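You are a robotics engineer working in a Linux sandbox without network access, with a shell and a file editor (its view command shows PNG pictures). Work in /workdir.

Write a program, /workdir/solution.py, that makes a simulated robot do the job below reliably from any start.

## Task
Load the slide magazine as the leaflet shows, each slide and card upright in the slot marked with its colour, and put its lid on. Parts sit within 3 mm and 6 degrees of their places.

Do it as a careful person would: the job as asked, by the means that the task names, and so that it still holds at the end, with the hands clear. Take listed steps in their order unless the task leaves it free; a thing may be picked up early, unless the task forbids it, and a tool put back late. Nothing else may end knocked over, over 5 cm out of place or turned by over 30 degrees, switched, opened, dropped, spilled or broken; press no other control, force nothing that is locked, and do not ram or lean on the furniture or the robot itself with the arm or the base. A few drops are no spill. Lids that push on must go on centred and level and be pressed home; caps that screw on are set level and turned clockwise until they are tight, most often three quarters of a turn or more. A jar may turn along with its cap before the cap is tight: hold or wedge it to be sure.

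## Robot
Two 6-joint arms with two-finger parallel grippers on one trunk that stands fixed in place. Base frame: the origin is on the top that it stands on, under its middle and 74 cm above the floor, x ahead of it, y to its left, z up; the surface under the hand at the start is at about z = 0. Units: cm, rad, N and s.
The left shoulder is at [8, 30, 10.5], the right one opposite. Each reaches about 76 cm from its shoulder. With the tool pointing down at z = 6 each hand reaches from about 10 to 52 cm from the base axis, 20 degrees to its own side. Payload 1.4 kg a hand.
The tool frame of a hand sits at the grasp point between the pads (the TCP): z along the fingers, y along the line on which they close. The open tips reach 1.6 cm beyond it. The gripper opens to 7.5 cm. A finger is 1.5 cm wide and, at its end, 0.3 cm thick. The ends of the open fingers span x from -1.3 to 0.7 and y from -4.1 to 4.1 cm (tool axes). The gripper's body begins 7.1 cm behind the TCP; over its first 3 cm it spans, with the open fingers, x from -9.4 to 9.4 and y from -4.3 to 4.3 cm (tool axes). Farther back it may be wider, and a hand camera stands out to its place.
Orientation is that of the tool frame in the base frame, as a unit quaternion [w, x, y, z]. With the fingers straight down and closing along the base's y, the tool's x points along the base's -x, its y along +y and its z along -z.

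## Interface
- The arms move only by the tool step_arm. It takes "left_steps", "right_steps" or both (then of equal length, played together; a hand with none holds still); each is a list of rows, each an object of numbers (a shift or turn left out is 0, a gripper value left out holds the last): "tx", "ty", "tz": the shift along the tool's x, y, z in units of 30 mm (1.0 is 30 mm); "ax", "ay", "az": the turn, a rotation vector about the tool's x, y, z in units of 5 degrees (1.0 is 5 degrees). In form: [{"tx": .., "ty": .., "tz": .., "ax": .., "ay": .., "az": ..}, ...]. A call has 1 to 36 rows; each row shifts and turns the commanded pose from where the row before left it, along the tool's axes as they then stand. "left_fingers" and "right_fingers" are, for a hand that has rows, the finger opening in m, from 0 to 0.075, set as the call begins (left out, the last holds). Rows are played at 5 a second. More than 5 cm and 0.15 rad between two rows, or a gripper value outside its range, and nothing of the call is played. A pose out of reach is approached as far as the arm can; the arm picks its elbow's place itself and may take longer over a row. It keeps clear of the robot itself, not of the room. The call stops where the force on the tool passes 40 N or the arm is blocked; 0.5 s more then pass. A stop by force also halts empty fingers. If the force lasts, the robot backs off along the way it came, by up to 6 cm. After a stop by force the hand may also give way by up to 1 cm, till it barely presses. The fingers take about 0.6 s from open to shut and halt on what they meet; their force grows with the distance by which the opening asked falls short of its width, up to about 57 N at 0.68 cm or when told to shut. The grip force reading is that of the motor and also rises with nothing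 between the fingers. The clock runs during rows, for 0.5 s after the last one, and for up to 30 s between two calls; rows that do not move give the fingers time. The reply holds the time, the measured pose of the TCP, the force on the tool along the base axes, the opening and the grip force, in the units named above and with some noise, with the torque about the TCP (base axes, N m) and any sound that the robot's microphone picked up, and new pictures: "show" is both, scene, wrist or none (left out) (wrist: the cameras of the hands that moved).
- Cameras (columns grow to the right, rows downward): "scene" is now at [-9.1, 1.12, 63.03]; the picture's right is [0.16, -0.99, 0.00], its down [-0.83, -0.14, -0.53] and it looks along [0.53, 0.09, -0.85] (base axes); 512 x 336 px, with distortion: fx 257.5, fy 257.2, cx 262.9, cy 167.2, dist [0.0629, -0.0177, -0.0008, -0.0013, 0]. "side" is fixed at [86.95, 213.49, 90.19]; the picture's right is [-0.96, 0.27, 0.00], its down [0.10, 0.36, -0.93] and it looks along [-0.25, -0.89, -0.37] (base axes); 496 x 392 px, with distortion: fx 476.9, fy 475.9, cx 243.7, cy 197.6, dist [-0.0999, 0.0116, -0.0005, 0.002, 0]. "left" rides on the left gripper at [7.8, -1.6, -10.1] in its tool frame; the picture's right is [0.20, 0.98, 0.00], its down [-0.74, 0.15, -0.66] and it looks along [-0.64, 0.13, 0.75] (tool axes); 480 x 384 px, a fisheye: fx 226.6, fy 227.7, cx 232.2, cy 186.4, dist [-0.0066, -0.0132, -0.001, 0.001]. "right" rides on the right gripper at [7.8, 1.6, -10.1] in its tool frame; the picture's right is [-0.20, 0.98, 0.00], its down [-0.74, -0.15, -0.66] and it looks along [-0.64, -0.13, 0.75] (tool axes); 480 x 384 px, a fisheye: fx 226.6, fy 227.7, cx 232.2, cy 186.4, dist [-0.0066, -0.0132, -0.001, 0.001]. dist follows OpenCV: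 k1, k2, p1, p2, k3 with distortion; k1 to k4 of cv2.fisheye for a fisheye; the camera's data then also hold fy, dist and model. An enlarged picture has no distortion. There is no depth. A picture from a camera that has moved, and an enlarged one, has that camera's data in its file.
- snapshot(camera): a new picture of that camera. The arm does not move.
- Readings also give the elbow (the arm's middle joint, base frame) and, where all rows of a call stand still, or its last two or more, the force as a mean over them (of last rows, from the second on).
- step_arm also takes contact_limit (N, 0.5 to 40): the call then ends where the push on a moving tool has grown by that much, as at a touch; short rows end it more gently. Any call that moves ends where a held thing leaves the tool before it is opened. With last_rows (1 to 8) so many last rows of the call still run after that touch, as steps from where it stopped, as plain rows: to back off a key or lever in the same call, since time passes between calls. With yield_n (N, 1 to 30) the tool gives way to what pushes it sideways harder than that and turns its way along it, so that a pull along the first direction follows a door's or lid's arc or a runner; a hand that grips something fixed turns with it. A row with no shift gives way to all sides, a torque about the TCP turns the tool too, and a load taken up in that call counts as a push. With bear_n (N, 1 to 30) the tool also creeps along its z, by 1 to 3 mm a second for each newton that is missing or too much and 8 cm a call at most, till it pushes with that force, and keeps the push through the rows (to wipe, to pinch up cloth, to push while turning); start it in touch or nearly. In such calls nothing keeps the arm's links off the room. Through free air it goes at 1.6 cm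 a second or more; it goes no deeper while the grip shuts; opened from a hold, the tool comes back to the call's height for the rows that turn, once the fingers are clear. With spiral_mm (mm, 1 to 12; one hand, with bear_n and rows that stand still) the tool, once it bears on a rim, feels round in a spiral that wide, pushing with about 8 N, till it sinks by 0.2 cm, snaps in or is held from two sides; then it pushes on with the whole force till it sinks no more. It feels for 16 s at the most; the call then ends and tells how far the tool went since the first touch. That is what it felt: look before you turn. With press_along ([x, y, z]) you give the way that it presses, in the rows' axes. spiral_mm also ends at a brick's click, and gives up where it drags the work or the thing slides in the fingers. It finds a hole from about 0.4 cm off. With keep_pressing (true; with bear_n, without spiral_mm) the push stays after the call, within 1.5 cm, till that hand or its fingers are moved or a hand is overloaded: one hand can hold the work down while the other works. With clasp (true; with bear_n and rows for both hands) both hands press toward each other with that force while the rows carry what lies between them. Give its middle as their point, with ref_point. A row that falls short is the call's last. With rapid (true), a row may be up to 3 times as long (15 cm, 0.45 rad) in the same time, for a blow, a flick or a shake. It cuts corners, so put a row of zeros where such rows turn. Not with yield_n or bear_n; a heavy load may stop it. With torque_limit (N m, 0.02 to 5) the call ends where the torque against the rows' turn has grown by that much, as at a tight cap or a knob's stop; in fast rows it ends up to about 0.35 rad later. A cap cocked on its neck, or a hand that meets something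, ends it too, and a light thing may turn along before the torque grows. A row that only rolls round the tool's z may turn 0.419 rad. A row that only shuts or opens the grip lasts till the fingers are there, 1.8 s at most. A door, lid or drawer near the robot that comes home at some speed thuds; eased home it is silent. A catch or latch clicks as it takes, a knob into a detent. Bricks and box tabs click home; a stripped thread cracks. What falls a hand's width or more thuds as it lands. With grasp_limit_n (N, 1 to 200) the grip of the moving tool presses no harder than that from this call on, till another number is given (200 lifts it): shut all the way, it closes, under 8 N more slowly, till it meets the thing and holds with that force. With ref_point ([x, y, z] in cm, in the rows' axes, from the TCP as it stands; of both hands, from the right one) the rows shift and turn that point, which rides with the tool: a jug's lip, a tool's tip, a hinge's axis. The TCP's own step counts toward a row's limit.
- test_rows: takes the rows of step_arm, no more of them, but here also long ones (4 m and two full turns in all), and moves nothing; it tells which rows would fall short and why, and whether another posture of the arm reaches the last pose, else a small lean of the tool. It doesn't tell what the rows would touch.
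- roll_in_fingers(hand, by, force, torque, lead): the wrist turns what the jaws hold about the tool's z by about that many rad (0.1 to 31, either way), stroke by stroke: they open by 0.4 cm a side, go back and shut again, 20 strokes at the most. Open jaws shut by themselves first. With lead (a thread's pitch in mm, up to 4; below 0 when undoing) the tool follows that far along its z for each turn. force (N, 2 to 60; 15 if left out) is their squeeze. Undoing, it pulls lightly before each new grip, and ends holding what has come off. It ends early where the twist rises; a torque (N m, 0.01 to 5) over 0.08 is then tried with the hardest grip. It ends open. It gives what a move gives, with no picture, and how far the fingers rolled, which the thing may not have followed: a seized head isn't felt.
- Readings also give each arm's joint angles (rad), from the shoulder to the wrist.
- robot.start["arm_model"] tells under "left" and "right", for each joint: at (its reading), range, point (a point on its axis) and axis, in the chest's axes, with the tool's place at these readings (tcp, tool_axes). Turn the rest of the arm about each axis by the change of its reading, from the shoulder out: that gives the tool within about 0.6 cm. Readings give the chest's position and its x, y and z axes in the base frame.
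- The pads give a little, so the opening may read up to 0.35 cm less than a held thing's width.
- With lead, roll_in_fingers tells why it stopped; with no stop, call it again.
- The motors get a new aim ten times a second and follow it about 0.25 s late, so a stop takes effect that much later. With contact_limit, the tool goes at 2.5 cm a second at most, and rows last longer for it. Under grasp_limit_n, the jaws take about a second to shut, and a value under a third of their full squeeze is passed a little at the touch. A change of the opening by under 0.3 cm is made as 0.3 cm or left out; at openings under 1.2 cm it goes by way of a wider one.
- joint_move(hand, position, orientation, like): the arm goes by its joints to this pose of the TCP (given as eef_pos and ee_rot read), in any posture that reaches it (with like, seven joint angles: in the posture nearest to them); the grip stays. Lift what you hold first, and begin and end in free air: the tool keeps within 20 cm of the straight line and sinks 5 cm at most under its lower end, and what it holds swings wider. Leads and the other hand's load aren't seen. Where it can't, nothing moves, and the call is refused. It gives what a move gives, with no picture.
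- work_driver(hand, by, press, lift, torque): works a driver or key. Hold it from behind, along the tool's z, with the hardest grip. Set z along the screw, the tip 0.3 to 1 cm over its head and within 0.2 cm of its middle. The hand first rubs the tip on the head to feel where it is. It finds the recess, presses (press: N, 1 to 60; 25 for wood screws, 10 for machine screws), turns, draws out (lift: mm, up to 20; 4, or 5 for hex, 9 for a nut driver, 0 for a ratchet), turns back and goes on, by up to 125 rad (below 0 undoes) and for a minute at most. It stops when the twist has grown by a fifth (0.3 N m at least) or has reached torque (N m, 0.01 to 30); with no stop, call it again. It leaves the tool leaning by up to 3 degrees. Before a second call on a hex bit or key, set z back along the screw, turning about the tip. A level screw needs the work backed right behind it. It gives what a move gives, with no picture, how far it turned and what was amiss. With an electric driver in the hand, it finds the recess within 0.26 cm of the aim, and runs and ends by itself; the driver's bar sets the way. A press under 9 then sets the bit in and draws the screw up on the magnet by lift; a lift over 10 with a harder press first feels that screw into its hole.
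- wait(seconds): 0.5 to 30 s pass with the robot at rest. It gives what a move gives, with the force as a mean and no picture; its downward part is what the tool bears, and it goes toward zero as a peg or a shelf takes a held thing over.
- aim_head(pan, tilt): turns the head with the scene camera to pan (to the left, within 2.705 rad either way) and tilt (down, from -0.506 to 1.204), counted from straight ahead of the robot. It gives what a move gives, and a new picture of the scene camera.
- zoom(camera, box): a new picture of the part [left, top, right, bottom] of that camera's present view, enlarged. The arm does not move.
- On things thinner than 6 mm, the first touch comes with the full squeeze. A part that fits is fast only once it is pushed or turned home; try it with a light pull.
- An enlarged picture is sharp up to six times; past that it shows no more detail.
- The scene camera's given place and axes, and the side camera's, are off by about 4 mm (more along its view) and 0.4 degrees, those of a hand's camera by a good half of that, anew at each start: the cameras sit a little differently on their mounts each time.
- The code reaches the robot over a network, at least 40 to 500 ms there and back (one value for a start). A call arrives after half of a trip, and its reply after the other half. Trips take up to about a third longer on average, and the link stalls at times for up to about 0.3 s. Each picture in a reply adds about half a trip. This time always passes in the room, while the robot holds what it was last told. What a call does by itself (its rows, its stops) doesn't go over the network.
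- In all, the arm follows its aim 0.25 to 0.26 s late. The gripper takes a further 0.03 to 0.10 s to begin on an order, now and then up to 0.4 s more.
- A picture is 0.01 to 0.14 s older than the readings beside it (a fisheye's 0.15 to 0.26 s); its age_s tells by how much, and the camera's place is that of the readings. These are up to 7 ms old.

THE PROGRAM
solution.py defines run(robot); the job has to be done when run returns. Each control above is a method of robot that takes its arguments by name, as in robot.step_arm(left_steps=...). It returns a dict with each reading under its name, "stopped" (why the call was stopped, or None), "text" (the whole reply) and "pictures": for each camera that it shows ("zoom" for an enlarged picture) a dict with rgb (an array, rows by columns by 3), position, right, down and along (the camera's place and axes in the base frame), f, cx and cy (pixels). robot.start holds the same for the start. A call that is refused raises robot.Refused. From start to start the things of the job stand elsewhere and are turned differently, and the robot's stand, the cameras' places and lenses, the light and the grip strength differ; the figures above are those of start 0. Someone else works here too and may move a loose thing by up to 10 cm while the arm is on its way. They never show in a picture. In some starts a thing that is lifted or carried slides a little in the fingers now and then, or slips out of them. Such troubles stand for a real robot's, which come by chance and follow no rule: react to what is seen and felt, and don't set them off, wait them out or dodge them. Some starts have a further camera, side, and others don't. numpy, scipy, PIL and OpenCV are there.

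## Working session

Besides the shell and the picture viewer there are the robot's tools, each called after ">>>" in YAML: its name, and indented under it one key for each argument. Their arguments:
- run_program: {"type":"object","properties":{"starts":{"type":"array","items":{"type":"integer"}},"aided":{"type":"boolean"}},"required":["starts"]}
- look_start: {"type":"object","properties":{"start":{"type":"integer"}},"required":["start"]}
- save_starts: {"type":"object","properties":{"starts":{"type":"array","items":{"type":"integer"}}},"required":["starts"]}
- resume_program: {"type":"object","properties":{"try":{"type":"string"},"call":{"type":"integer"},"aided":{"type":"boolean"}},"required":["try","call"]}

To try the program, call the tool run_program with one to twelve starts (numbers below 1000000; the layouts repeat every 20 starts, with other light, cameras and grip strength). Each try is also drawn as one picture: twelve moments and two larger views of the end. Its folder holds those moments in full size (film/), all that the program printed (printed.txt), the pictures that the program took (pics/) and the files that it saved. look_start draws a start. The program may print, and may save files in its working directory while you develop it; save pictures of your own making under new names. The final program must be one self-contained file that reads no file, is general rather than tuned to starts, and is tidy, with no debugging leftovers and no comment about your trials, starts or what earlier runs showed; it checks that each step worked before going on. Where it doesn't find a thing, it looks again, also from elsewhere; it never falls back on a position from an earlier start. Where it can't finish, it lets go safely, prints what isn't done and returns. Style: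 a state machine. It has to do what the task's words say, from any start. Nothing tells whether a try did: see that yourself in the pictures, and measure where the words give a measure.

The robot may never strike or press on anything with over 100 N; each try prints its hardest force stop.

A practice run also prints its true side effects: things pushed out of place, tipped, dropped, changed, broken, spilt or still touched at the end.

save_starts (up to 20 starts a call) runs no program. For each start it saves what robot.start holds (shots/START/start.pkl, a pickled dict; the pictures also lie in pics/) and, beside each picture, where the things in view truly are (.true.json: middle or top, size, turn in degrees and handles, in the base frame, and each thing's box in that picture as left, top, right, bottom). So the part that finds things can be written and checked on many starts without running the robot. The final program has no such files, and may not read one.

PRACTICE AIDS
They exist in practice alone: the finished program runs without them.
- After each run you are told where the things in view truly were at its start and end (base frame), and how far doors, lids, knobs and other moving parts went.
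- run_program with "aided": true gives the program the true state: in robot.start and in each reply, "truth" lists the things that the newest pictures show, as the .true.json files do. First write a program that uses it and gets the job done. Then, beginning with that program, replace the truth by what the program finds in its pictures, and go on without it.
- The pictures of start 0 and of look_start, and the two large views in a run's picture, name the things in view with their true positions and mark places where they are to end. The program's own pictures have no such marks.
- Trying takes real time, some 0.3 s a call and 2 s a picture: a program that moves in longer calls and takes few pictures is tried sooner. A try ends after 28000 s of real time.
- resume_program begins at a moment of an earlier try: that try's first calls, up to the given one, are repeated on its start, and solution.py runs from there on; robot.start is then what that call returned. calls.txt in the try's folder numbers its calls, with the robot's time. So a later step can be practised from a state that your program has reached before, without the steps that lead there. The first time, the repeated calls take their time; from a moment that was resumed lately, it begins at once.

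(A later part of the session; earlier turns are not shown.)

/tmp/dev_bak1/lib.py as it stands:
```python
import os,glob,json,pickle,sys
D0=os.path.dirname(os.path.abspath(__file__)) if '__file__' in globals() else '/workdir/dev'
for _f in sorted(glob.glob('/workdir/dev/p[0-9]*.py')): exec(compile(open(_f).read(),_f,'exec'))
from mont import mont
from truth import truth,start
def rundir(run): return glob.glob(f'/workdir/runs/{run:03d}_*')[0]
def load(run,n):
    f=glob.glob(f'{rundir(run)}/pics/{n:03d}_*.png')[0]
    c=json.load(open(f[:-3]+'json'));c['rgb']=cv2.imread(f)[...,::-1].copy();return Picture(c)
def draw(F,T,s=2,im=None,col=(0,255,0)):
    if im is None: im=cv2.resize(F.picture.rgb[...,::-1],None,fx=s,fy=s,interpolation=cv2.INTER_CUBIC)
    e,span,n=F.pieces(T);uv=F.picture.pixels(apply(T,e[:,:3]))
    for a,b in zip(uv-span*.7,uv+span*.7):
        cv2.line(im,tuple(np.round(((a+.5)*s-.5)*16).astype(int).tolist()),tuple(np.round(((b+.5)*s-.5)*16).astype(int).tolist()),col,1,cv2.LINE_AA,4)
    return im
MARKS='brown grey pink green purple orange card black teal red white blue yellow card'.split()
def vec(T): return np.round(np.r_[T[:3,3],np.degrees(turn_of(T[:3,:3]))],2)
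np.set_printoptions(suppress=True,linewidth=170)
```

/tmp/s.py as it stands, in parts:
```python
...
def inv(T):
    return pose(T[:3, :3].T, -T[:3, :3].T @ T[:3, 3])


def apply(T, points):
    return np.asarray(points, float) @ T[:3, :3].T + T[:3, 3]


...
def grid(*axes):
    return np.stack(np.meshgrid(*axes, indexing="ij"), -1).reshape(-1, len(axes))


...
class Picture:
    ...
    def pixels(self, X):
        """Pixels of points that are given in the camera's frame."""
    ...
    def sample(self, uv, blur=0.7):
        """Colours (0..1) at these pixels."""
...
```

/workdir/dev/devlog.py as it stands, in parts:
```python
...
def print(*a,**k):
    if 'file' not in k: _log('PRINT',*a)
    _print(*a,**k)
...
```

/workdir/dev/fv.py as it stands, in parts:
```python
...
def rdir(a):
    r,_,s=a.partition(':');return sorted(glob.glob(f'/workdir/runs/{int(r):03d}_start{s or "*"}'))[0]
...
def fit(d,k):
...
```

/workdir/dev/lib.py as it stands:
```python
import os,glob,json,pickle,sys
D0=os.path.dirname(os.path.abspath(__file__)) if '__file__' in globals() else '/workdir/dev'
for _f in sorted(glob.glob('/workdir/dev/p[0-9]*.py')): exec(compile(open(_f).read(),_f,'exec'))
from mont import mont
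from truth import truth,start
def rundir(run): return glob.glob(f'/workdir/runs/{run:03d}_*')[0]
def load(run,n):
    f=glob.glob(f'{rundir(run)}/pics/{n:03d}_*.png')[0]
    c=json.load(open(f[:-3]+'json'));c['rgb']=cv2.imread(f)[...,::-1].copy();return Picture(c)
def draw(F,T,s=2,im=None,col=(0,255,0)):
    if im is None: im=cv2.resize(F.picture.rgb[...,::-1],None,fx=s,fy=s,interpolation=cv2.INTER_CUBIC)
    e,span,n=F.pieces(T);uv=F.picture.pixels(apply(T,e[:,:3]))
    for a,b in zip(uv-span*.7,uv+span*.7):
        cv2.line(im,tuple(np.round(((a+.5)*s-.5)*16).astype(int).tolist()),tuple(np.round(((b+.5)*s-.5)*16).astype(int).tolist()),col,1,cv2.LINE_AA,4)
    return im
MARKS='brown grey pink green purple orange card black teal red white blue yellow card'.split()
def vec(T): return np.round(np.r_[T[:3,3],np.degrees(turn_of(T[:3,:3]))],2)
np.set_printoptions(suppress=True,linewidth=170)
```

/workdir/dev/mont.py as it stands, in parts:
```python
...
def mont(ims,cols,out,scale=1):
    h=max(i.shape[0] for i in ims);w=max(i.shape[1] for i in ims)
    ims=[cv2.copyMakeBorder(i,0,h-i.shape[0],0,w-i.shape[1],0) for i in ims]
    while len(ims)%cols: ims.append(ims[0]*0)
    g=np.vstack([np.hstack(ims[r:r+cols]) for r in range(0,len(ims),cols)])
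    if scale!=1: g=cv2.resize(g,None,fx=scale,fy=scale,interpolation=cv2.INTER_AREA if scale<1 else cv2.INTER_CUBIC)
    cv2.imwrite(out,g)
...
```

```bash
cd /workdir/dev; python3 sm.py 21 | cut -c1-2600
```

```text
021_start13 |23:r-bro |25:r-bro {app #9 rac low 0.33} <27 PRINT Trouble: the brown slide isn't where it was> recover |33:r-bro {gra #22 rac low 0.44} {gra #25 bro 0.54>0.63 [0.0, -0.0, -0.2, -0.0, 0.5, 0.1]} i |58:r-gre i {ins #65 gre 0.68>0.84 [-0.0, 0.0, -0.1, -0.2, -0.2, 0.1]} |82:r-pin i {ins #89 pin 0.76>0.87 [-0.0, 0.0, -0.1, -0.1, -0.4, 0.2]} |107:r-gre i {ins #113 gre 0.62>0.82 [0.0, -0.0, -0.1, 0.2, -0.4, -0.2]} |130:r-pur {gra #121 pur 0.60>0.71 [0.2, 0.0, -0.2, -0.1, -1.3, -0.1]} {car #123 pur 0.47>0.75 [-0.0, 0.0, -0.3, -0.1, -0.6, -0.0]} i {ins #137 pur 0.65>0.79 [0.0, 0.0, -0.2, -0.6, 0.1, 0.0]} |158:l-ora |160:l-ora i {ins #168 ora 0.71>0.91 [0.0, 0.0, -0.2, -0.2, -0.3, 0.0]} (END [-0.0, 0.0, -0.23, -0.14, -0.26, 0.02]) |184:r-car {app #170 rac low 0.4} {gra #176 car 0.63>0.70 [0.1, 0.0, -0.1, 0.0, -1.6, 0.0]} {car #178 car 0.44>0.77 [0.0, 0.0, -0.2, -0.1, -0.5, -0.1]} i |208:l-bla i i {#223 bla 0.33} {ins #224 bla 0.33>0.51 [-0.0, 0.0, -0.1, -0.1, 2.1, -0.1]} |241:r-tea {#225 rac 0.3} {app #226 rac low 0.32} <243 PRINT Trouble: the teal slide isn't where it was> recover |248:r-tea {#235 rac 0.33} {app #236 rac low 0.29} <250 PRINT Trouble: the teal slide isn't where it was> recover |255:r-tea {#245 rac 0.31} {app #246 rac low 0.28} <257 PRINT Trouble: the teal slide isn't where it was> recover |262:r-tea {app #256 rac low 0.34} {gra #259 rac low 0.36} i {ins #278 tea 0.66>0.82 [-0.1, -0.0, -0.2, 0.4, -0.2, 0.0]} |289:l-red {gra #283 rac 0.42>0.50 [0.2, -0.0, -0.0, 0.0, -0.1, -0.1]} i {ins #302 red 0.68>0.87 [-0.1, -0.0, -0.2, 0.3, -0.4, 0.3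]} (END [-0.09, -0.01, -0.25, 0.29, -0.27, 0.16]) |313:r-whi {#303 rac 0.28} {app #304 rac low 0.28} <315 PRINT Trouble: the white slide isn't where it was> recover |320:r-whi {#313 rac 0.28} {app #314 rac low 0.3} <322 PRINT Trouble: the white slide isn't where it was> recover |327:r-whi {#323 rac 0.27} {app #324 rac low 0.29} <329 PRINT Trouble: the white slide isn't where it was> recover |334:r-whi {#333 rac 0.26} {app #334 rac low 0.28} <336 PRINT Trouble: the white slide isn't where it was> recover |341:r-whi {#343 rac 0.29} {app #344 rac low 0.3} <343 PRINT Trouble: the white slide isn't where it was> recover |348:r-whi {#353 rac 0.28} {app #354 rac low 0.3} <350 PRINT Trouble: the white slide isn't where it was> recover |355:r-whi {#363 rac 0.29} {app #364 rac low 0.31} <357 PRINT Trouble: the white slide isn't where it was> recover |362:r-whi {#373 rac 0.27} {app #374 rac low 0.29} <364 PRINT Trouble: the white slide isn't where it was> recover |369:r-whi {#383 rac 0.29} {app #384 rac low 0.3} <
021_start17 |24:r-bro i {ins #28 bro 0.59>0.74 [0.0, -0.0, -0.2, 0.2, 0.5, -0.2]} |48:r-gre i {ins #52 gre 0.70>0.82 [-0.0, -0.0, -0.2, 0.1, 0.3, 0.1]} |72:r-pin i {ins #76 pin 0.72>0.87 [-0.0, -0.0, -0.2, 0.0, -0.1, -0.0]} |95:r-gre i {ins #100 gre 0.60>0.75 [-0.0, -0.0, -0.1, -0.1, -0.6, 0.1]} |117:r-pur |119:r-pur set_down i {ins #135 pur 0.64>0.78 [0.1, -0.0, -0.1, 0.1, 0.6, -0.1]} |159:r-ora i {ins #159 ora 0.68>0.80 [-0.0, 0.0, -0.1, -0.1, -0.5, -0.1]} |183:r-car {#165 car 0.32} {#166 car 0.33} {gra #167 car 0.33>0.62 [0.6, -0.0, -0.1, -0.1, 0.2, 0.1]} i |208:r-bla i {ins #201 bla 0.67>0.84 [0.0, -1.1, 0.5, 2.4, -0.0, -0.0]} {ali #205 bla 0.41>0.43 [-0.0, 0.0, -0.8, -9.1, -0.0, -0.0]} i {#208 bla 0.3} {ins #209 bla 0.30>0.53 [0.0, 1.0, 0.5, 7.6, -0.0, -0.0]} i {ins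 #217 bla 0.51>0.80 [0.0, -1.1, 0.6, 2.2, 0.0, 0.0]} {ali #221 bla 0.38>0.43 [-0.0, 0.4, -0.9, 0.1, -0.0, -0.0]} i {ins #225 bla 0.41>0.55 [-0.0, 0.2, 0.3, 6.9, -0.0, -0.0]} <264 PRINT Trouble: the black slide doesn't go in> recover {car #237 bla 0.36>0.78 [0.0, 0.5, 0.0, -10.2, -0.1, -0.0]} i |285:r-tea i {ins #275 tea 0.65>0.81 [0.0, -0.0, -0.1, 0.4, 0.3, -0.1]} |310:r-red i {ins #299 red 0.59>0.78 [-0.0, -0.0, -0.2, 0.3, 0.5, -0.2]} |335:r-whi {gra #307 whi 0.54>0.63 [-0.0, -0.0, -0.2, 1.3, -0.0, 0.1]} {car #309 whi 0.59>0.78 [-0.0, -0.9, -0.1, -18.6, -0.0, 0.0]} i {#316 whi 0.3} {ins #317 whi 0.30>0.60 [0.0, -0.3, 0.1, -8.7, 0.0, 0.0]} i {#324 whi 0.31} {ins #325 whi 0.31>0.81 [-0.0, 0.1, 0.3, 0.2, -0.0, 0.1]} i i |406:r-blu set_down i {ins #379 blu 0.63>0.77 [0.1, -0.0, -0.1, 0.1, 0.6, -0.2]} |448:r-yel {gra #384 rac low 0.44} i {ins #403 yel 0.72>0.85 [-0.0, -0.0, -0.1, 0.4, -0.2, -0.1]} |475:r-car set_down {gra #417 car low 0.41} i |514:r-lid set_down |534:r-lid i <566 PRINT The magazine is loaded and its lid is on.> <566 END cpu 225.112575638>
021_start2 |23:l-bro i {ins #28 bro 0.55>0.67 [0.0, 0.0, -0.2, -0.5, -0.5, 0.1]} |47:l-gre i {ins #52 gre 0.50>0.71 [0.0, -0.0, -0.2, 0.7, 0.2, -0.1]} |69:l-pin i {ins #76 pin 0.60>0.72 [-0.1, -0.0, -0.1, 0.5, -0.1, 0.1]} |93:l-gre {gra #81 rac low 0.38} i {ins #100 gre 0.49>0.62 [0.0, -0.0, -0.1, 0.1, -0.5, 0.2]} |117:l-pur i {ins #124 pur 0.53>0.64 [0.1, -0.0, -0.1, 0.1, 0.3, 0.2]} |139:l-ora i {ins #148 ora 0.57>0.75 [0.1, -0.0, -0.1, 0.4, -0.2, 0.1]} |162:l-car i |183:l-bla i {ins #190 bla 0.72>0.82 [-0.0, 0.1, -0.1, 0.2, -0.1, 0.0]} {ins #196 bla 0.76>0.82 [0.0, 0.0, -0.1, -0.4, -0.1, -0.0]} |206:l-tea i {ins #220 tea 0.60>0.72 [-0.0, 0.0, -0.1, -0.6, 0.1, -0.0]} |230:l-red i {ins #244 red 0.54>0.68 [-0.1, 0.0, -0.1, -0.1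, -1.3, 0.1]} |255:l-whi i {ins #268 whi 0.69>0.83 [0.0, -0.0, -0.2, 0.1, 0.0, -0.2]} |279:l-blu {gra #273 rac low 0.42} i {ins #292 blu 0.63>0.77 [-0.0, -0.0, -0.2, 0.3, 0.3, 0.0]} |302:l-yel i {ins #316 yel 0.78>0.89 [0.1, -0.0, -0.1, 0.2, 0.4, -0.2]} |325:l-car {gra #324 car 0.55>0.64 [-0.2, -0.0, 0.2, -0.1, -0.9, -0.0]} i |347:l-lid {gra #344 lid low 0.38} {gra #346 lid 0.42>0.67 [0.1, 0.1, -0.4, -0.3, -0.3, -0.2]} i <377 PRINT The magazine is loaded and its lid is on.> <377 END cpu 172.904446562>
021_start4 |23:r-bro i {ins #28 bro 0.54>0.66 [0.0, -0.0, -0.1, 0.3, 0.6, -0.0]} |48:r-gre {ali #42 gre 0.56>0.80 [0.1, 0.0, -0.0, -0.0, 0.5, 0.0]} i {ins #52 gre 0.65>0.79 [-0.1, -0.0, -0.2, -0.2, -0.5, -0.0]} |73:r-pin {gra #57 rac low 0.37} i {ins #76 pin 0.73>0.90 [0.0, 0.0, -0.2, -0.6, -0.3, -0.1]} |100:r-gre i {ins #100 gre 0.61>0.74 [-0.1, -0.0, -0.1, 0.0, -0.7, 0.1]} |124:r-pur i {ins #124 pur 0.63>0.81 [0.1, 0.0, -0.1, 0.0, 1.1, -0.2]} |146:r-ora i {ins #148 ora 0.70>0.89 [-0.1, 0.0, -0.2, -0.2, -0.2, -0.1]} (END [-0.09, 0.01, -0.21, -0.29, -0.07, -0.06]) |175:r-car i |201:r-bla i {ins #196 bla 0.48>0.57 [-0.0, -0.0, -0.1, 0.6, -1.0, -0.1]} |224:r-tea i |251:r-red i {ins #244 red 0.70>0.88 [-0.0, 0.0, -0.2, -0.4, -0.2, -0.1]} (END [-0.02, 0.01, -0.21, -0.38, -0.17, -0.05]) |273:r-whi i {ins #268 whi 0.78>0.93 [0.1, 0.0, -0.2, 0.1, 0.1, -0.0]} (END [0.13, -0.0, -0.21, 0.15, -0.0, 0.03]) |295:r-blu i {ins #292 blu 0.62>0.78 [-0.0, -0.0, -0.2, 0.1, 0.3, 0.0]} |324:r-yel i {ins #316 yel 0.71>0.90 [0.1, 0.0, -0.2, 0.2, 0.2, 0.1]} (END [0.08, -0.0, -0.23, 0.17, 0.11, 0.07]) |348:r-car i {ins #340 car 0.58>0.71 [0.1, 0.0, -0.2, 0.0, 0.1, -0.0]} |372:r-lid i <404 PRINT The magazine is loaded and its lid is on.> <404 END cpu 168.892804747>
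021_start9 |24:r-bro i {ins #28 bro low 0.33} |47:r-gre {gra #33 rac low 0.43} {car #38 gre 0.59>0.74 [-1.0, 0.0, -0.1, 0.1, -2.6, 0.1]} i {ins #46 gre 0.63>0.74 [-0.2, 0.0, -0.0, 0.1, 0.7, 0.0]} i {ins #54 gre 0.43>0.68 [-0.3, 0.0, 0.1, 0.1, 0.9, 0.0]} {#57 gre 0.33} {ali #58 gre 0.33>0.59 [-0.3, -0.0, 0.3, 0.0, 1.2, -0.0]} i {ins #62 gre 0.50>0.69 [-0.2, 0.0, -0.3, 0.0, 0.8, -0.0]} {ali #66 gre 0.38>0.57 [-0.5, -0.0, 0.3, 0.0, 1.9, -0.0]} i {ins #70 gre 0.67>0.70 [-0.1, 0.0, -0.2, 0.0, 0.6, 0.0]} <99 PRINT Trouble: the grey slide doesn't go in> recover {#81 gre 0.2} {car #82 gre 0.20>0.52 [-0.2, 0.0, -0.3, -0.0, 0.7, -0.0]} {#85 gre 0.34} {ali #86 gre 0.34>0.61 [-0.3, 0.0, -0.2, -0.0, 1.3, 0.0]} i {#89 gre 0.28} {ins #90 gre 0.28>0.55 [-0.3, 0.0, 0.7, -0.0, 1.2, -0.0]} {#93 gre 0.24} {ali #94 gre 0.24>0.40 [-0.4, 0.0, -0.1, -0.0, 1.5, -0.0]} i {ins #98 gre 0.44>0.51 [-0.2, -0.0, 0.3, 0.0, 0.6, 0.0]} {#101 gre 0.32} {ali #102 gre 0.32>0.53 [-0.1, -0.0, 0.2, 0.0, 0.3, 0.0]} i i {#113 gre 0.33} {ins #114 gre 0.33>0.49 [0.1, 0.0, -0.1, -0.0, -0.2, -0.0]} <151 PRINT Trouble: the grey slide doesn't go in> recover {car #126 gre 0.37>0.45 [-0.1, 0.0, 0.2, -0.0, 0.3, 0.0]} {ali #130 gre low 0.37} i {#133 gre 0.28} {ins #134 gre 0.28>0.47 [-0.5, -0.0, 1.1, 0.0, 2.4, -0.0]} i {ins #142 gre 0.40>0.45 [0.6, -0.0, -1.0, 0.0, -2.3, -0.0]} {ali #146 gre 0.36>0.48 [-0.2, -0.0, 0.3, 0.0, 0.7, -0.0]} i {ins #150 gre 0.37>0.46 [0.2, 0.0, -0.4, -0.0, -1.0, -0.0]} {ali #154 gre low 0.43} i {ins #158 gre 0.41>0.49 [0.0, -0.0, -0.1, 0.0, -0.2, 0.0]} <207 PRINT Trouble: the grey slide doesn't go in> recover {#169 gre 0.29} {car #170 gre 0.29>0.49 [-0.1, 0.0, 0.2, -0.0, 0.5, 0.0]} {ali #174 gre 0.42>0.38 [-0.1, 0.0, 0.3, -0.0, 0.6, -0.0]} i {#177 gre 0.22} {ins #178 gre 0.22>0.41 [-0.1, 0.0, 0.1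, -0.0, 0.3, 0.0]} i {#185 gre 0.2} {ins #186 gre 0.20>0.40 [0.1, 0.0, -0.1, -0.0, -0.2, -0.0]} {#189 gre 0.25} {ali #190 gre 0.25>0.47 [0.1, 0.0, -0.2, -0.0, -0.4, 0.0]} i {ins #194 gre low 0.43} {#197 gre 0.31} {ali #198 gre 0.31>0.49 [0.1, 0.0, -0.1, -0.0, -0.3, 0.0]} i <263 PRINT Trouble: the grey slide doesn't go in> recover {#213 gre 0.32} {car #214 gre 0.32>0.42 [-0.1, 0.0, 0.3, -0.0, 0.7, 0.0]} {ali #218 gre 0.40>0.38 [-0.1, -0.0, 0.3, -0.0, 0.5, -0.0]} i {#221 gre 0.29} {ins #222 gre 0.29>0.47 [-0.3, -0.0, 0.5, 0.0, 1.1, 0.0]} i {#229 gre 0.29} {ins #230 gre 0.29>0.49 [0.1, 0.0, -0.1, -0.0, -0.3, -0.0]} i {#237 gre 0.27} {ins #238 gre 0.27>0.45 [0.3, 0.0, -0.5, -0.0, -1.1, -0.0]} {ali #242 gre low 0.44} i {#245 gre 0.33} {ins #246 gre 0.33>0.49 [0.1, -0.0, -0.1, 0.0, -0.2, 0.0]}
```

```bash
cd /workdir/dev; python3 fv.py 21:9 5 0.62 28 36 38 38r 42 46 54 58 82 86 90 126 134 170 214; grep -nE "SET_DOWN|GRASP|RELEASE|PRINT" ../runs/021_start9/log.txt | sed -n 10,24p | cut -c1-150;  grep -E "APPROACH" ../runs/021_start9/log.txt | head -3 | cut -c1-170
```

```text
621:[431 743s] PRINT Trouble: the grey slide doesn't go in
704:[487 838s] PRINT Trouble: the grey slide doesn't go in
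788:[544 937s] PRINT Trouble: the grey slide doesn't go in
840:[577 998s] RELEASE right grey op=0.2 off=[0.05 0.23 0.45 1.58 0.85 0.72]
852:[584 1017s] GRASP right pink op=2.38
882:[604 1046s] RELEASE right pink op=0.2 off=[ 0.04 -0.02  1.09 -0.25  0.62 -0.39]
894:[612 1067s] GRASP right green op=2.41
925:[634 1104s] RELEASE right green op=0.2 off=[-0.2  -0.03  0.98  0.83  1.05  1.02]
937:[641 1121s] GRASP right purple op=6.97
986:[675 1177s] RELEASE right purple op=4.93 off=[-0.09  0.23  0.96 -1.6   0.45  0.24]
998:[682 1193s] GRASP right orange op=2.35
1025:[700 1224s] RELEASE right orange op=0.24 off=[-0.11 -0.03  0.95  1.2   0.19  0.55]
1037:[708 1245s] GRASP right card op=2.35
1063:[724 1274s] RELEASE right card op=0.24 off=[ 0.03 -0.04  1.04  1.37  1.32  0.65]
1075:[731 1289s] GRASP right black op=2.41
[24 48s] APPROACH right brown op=2.41 grip=[ -0.87   0.     3.07 173.87   0.    46.59] cost=1.38 q=[ 1.14  0.24  1.99  0.97  2.09 -1.45]
[47 88s] APPROACH right grey op=0.85 grip=[   0.49   -0.      3.09   -0.   -165.     -0.  ] cost=1.50 q=[0.86 0.41 1.59 1.18 1.31 1.41]
[581 1004s] APPROACH right pink op=0.99 grip=[ -0.73   0.     3.15   0.   150.    -0.  ] cost=1.10 q=[1.04 0.37 1.59 1.19 2.09 1.59]
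```

View /workdir/v/a.png

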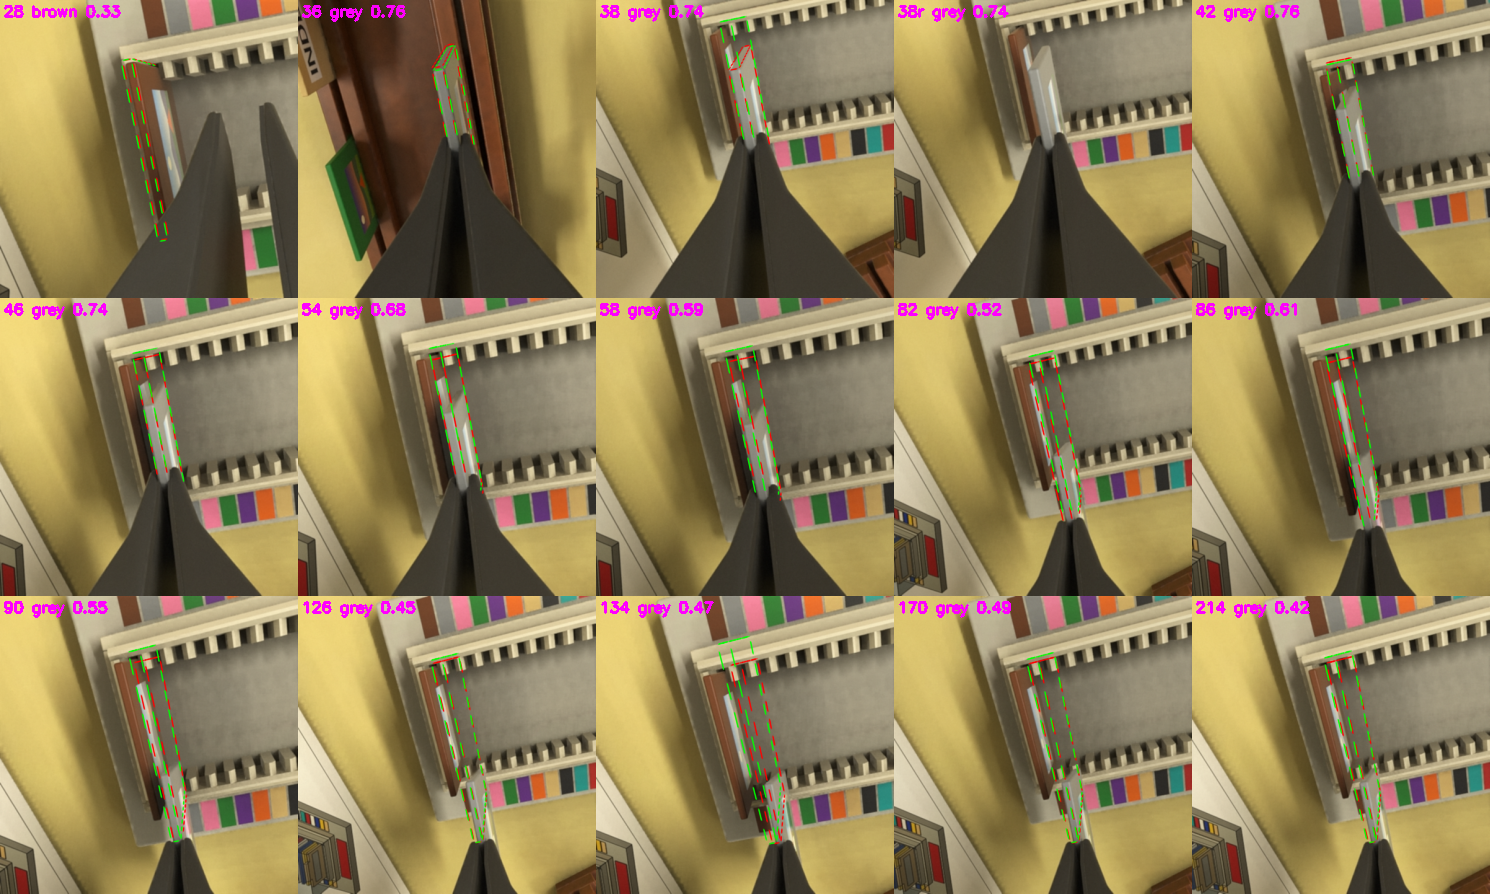

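```bash
cd /workdir/dev; python3 fv.py 21:17 5 0.62 197 201 205 209 213 217 221 237 307 309 313 317 325 167 165r; sed -n '/^\[216 /,/^\[240 /p' ../runs/021_start17/log.txt | grep -E "dip|ALIGN|INSERT|CARRY" | cut -c1-200;  grep -E "APPROACH right (bla|whi)" ../runs/021_start17/log.txt | cut -c1-170
```

```text
[208 442s] APPROACH right black op=0.91 grip=[  0.     0.34   3.03 119.27 119.27 -15.7 ] cost=4.14 q=[-0.31  0.23  1.79  1.12  1.83  1.56]
[335 707s] APPROACH right white op=0.84 grip=[  -0.     -0.36    2.97 -122.05 -122.05  -10.68] cost=5.86 q=[-0.34  0.73  1.07  1.35  1.39  1.52]
```

View /workdir/v/a.png

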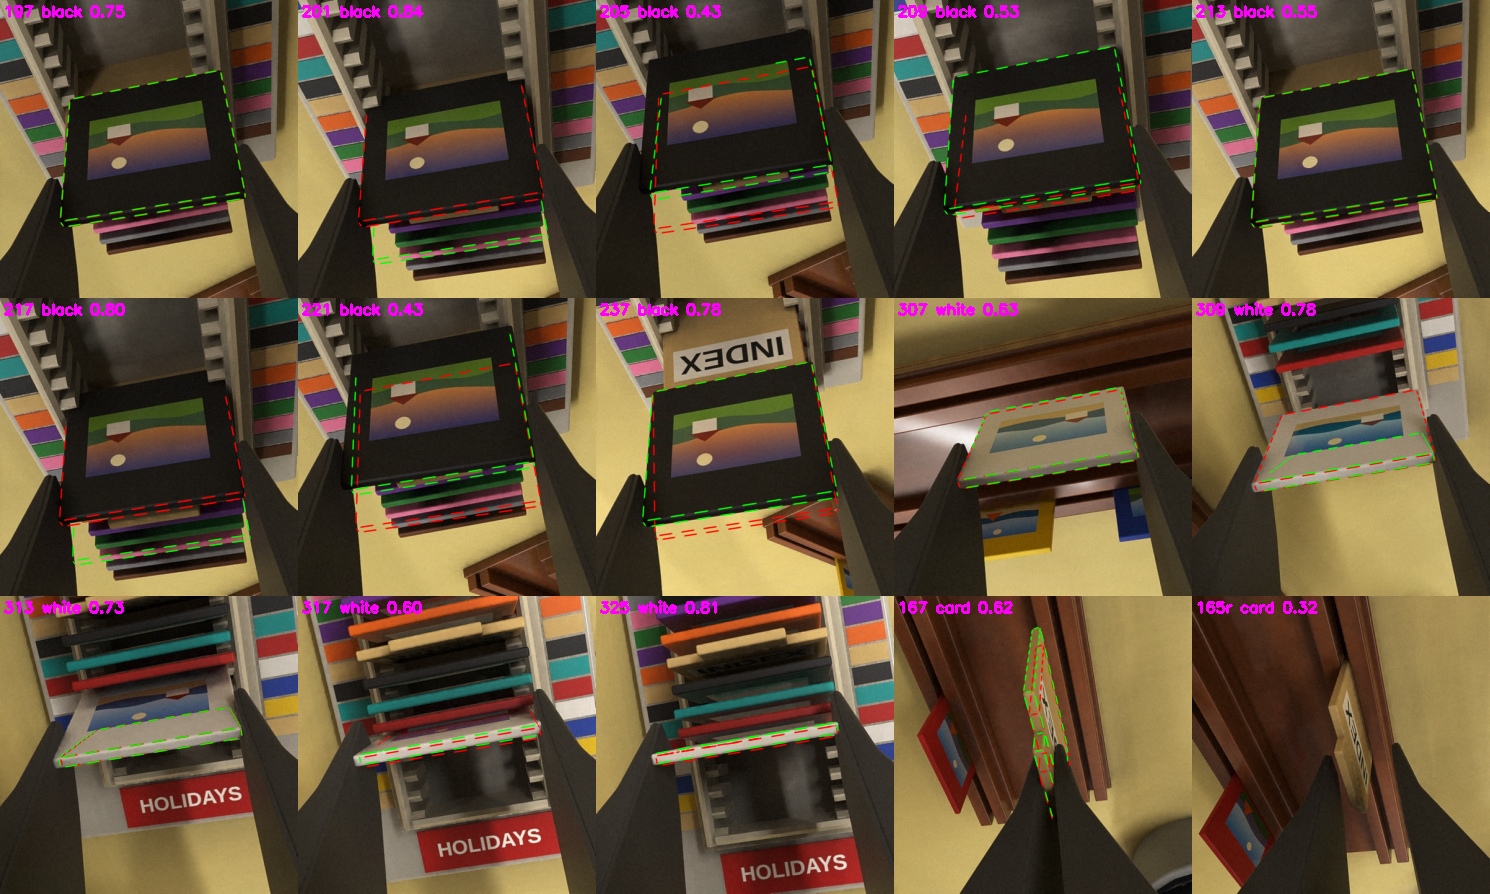

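```bash
cd /workdir/dev; cat > t.py <<'E'
from fv import *
ims=[]
for r,k in (('21:17',197),('21:17',307),('21:17',236+1),('21:13',207),('21:17',450),('21:4',340)):
    z=fit(rdir(r),k);T=z['fit'];P=z['pic'];y=.15*np.sign(inv(T)[1,3]);print(z['name'],vec(inv(T))[:3])
    g=grid(np.arange(3.6,-3,-.02),[y],np.arange(-3,3,.02))[:,::-1].copy()
    im=(P.sample(P.pixels(apply(T,g)),.3).reshape(330,300,3)[...,::-1]*255).astype(np.uint8).copy()
    for v in np.arange(-2.5,2.6,.5):
        for u in np.arange(-2.5,2.6,.5): cv2.circle(im,(int((u+3)*50),int((3.6-v)*50)),1,(0,255,0),-1)
    ims.append(im)
mont(ims,6,'/workdir/v/b.png')
E
python3 t.py; python3 fv.py 21:13 5 0.62 9 9r 22 226 226r 304 304r 119 121 123 174 176 178 224 224r
```

```text
black [ 1.73 10.16 10.33]
white [ 1.73  5.87 13.25]
black [ 1.72 10.2  10.25]
magazine [14.69  1.92 12.68]
lid [-1.57 -8.56 16.59]
card [-12.28   5.26  10.73]
```

View /workdir/v/b.png

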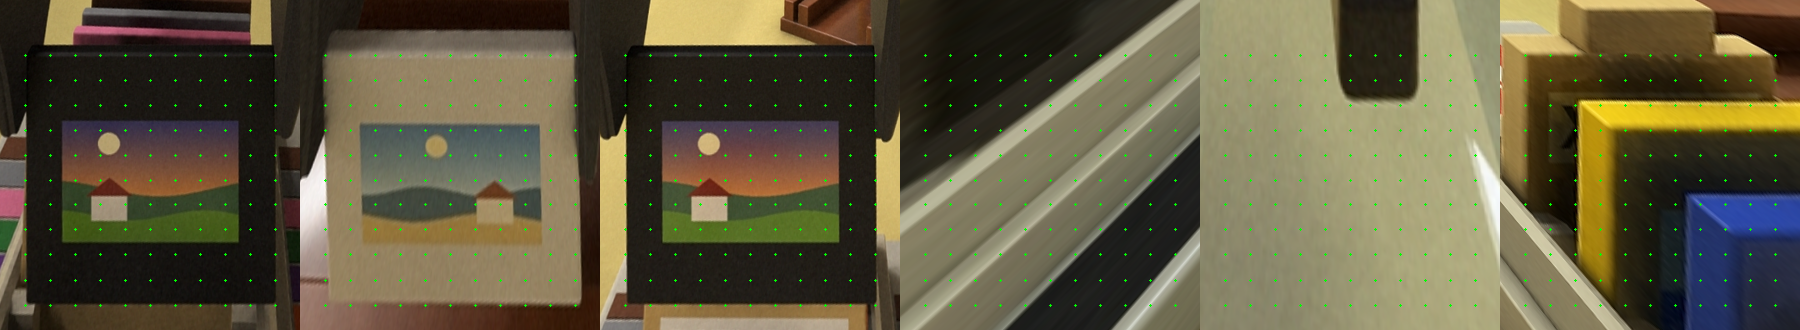

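View /workdir/v/a.png

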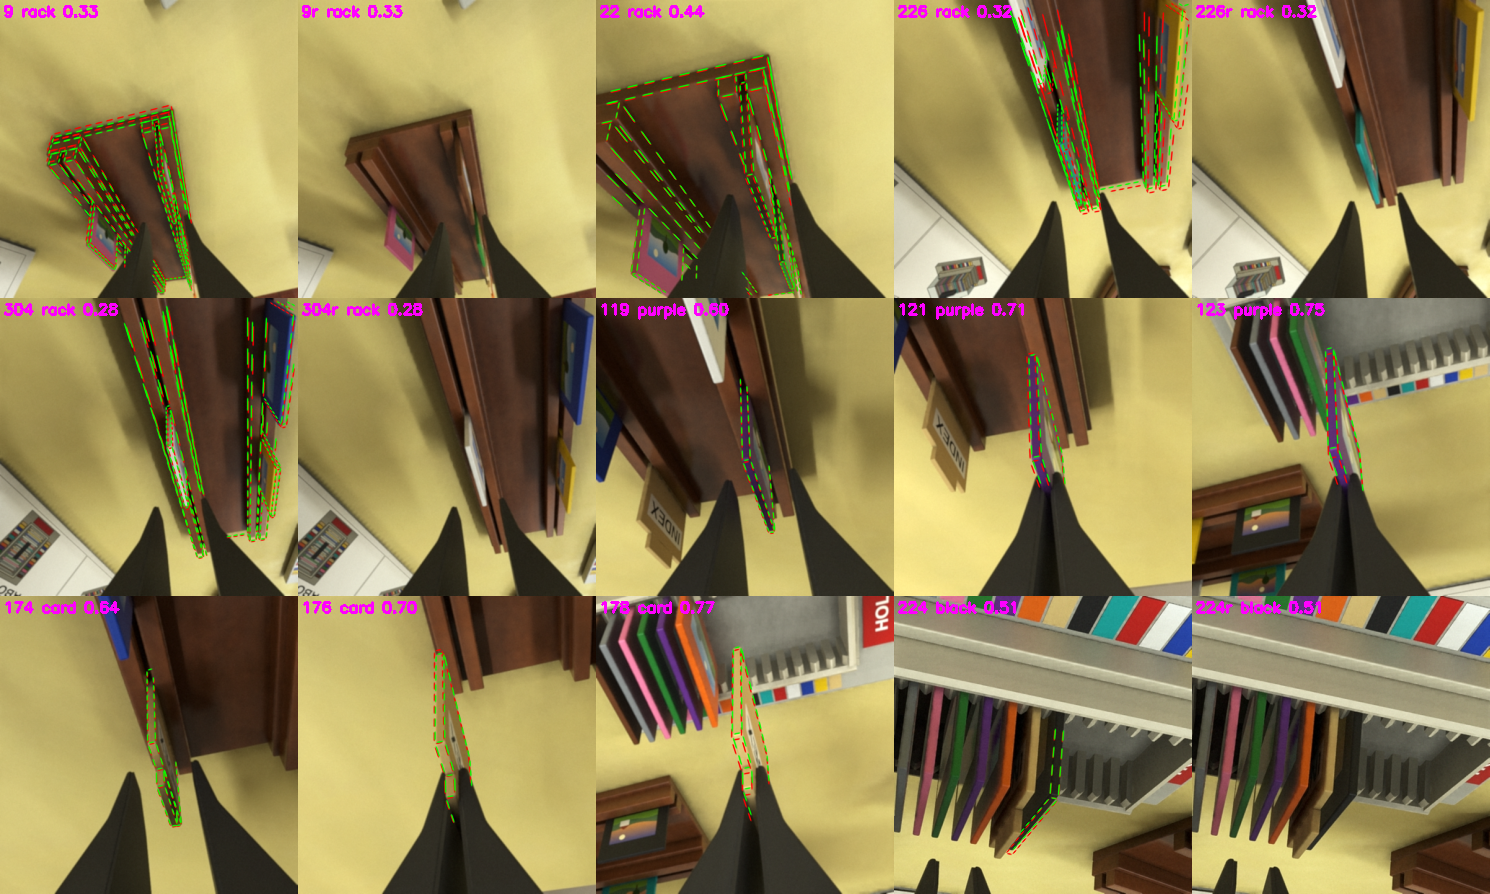

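```bash
cd /workdir/dev; cat > same.py <<'E'
"""same.py run:start k1 k2 ...: pictures of a held part, warped to one view"""
from fv import *
d=rdir(sys.argv[1]);ims=[];c=None
for k in sys.argv[2:]:
    z=fit(d,int(k));P=z['pic']
    eye=load_eye=None
    # camera frame of this picture relative to the un-zoomed hand camera is kept in P.T vs eye
    if c is None: c=z['T'][:3,3]/z['T'][2,3]
    g=grid(c[1]+np.linspace(-.3,.3,600),c[0]+np.linspace(-.12,.12,240),[1.])[:,[1,0,2]]
    ims.append(cv2.putText((P.sample(P.pixels(g),.3).reshape(600,240,3)[...,::-1]*255).astype(np.uint8).copy(),k,(3,16),0,.5,(255,0,255),2))
    for y in range(0,600,50): ims[-1][y,::4]=(255,255,0)
mont(ims,8,'/workdir/v/a.png')
E
python3 same.py 21:13 121 123 127 131 176 178 182 186
```

```text
(no output)
```

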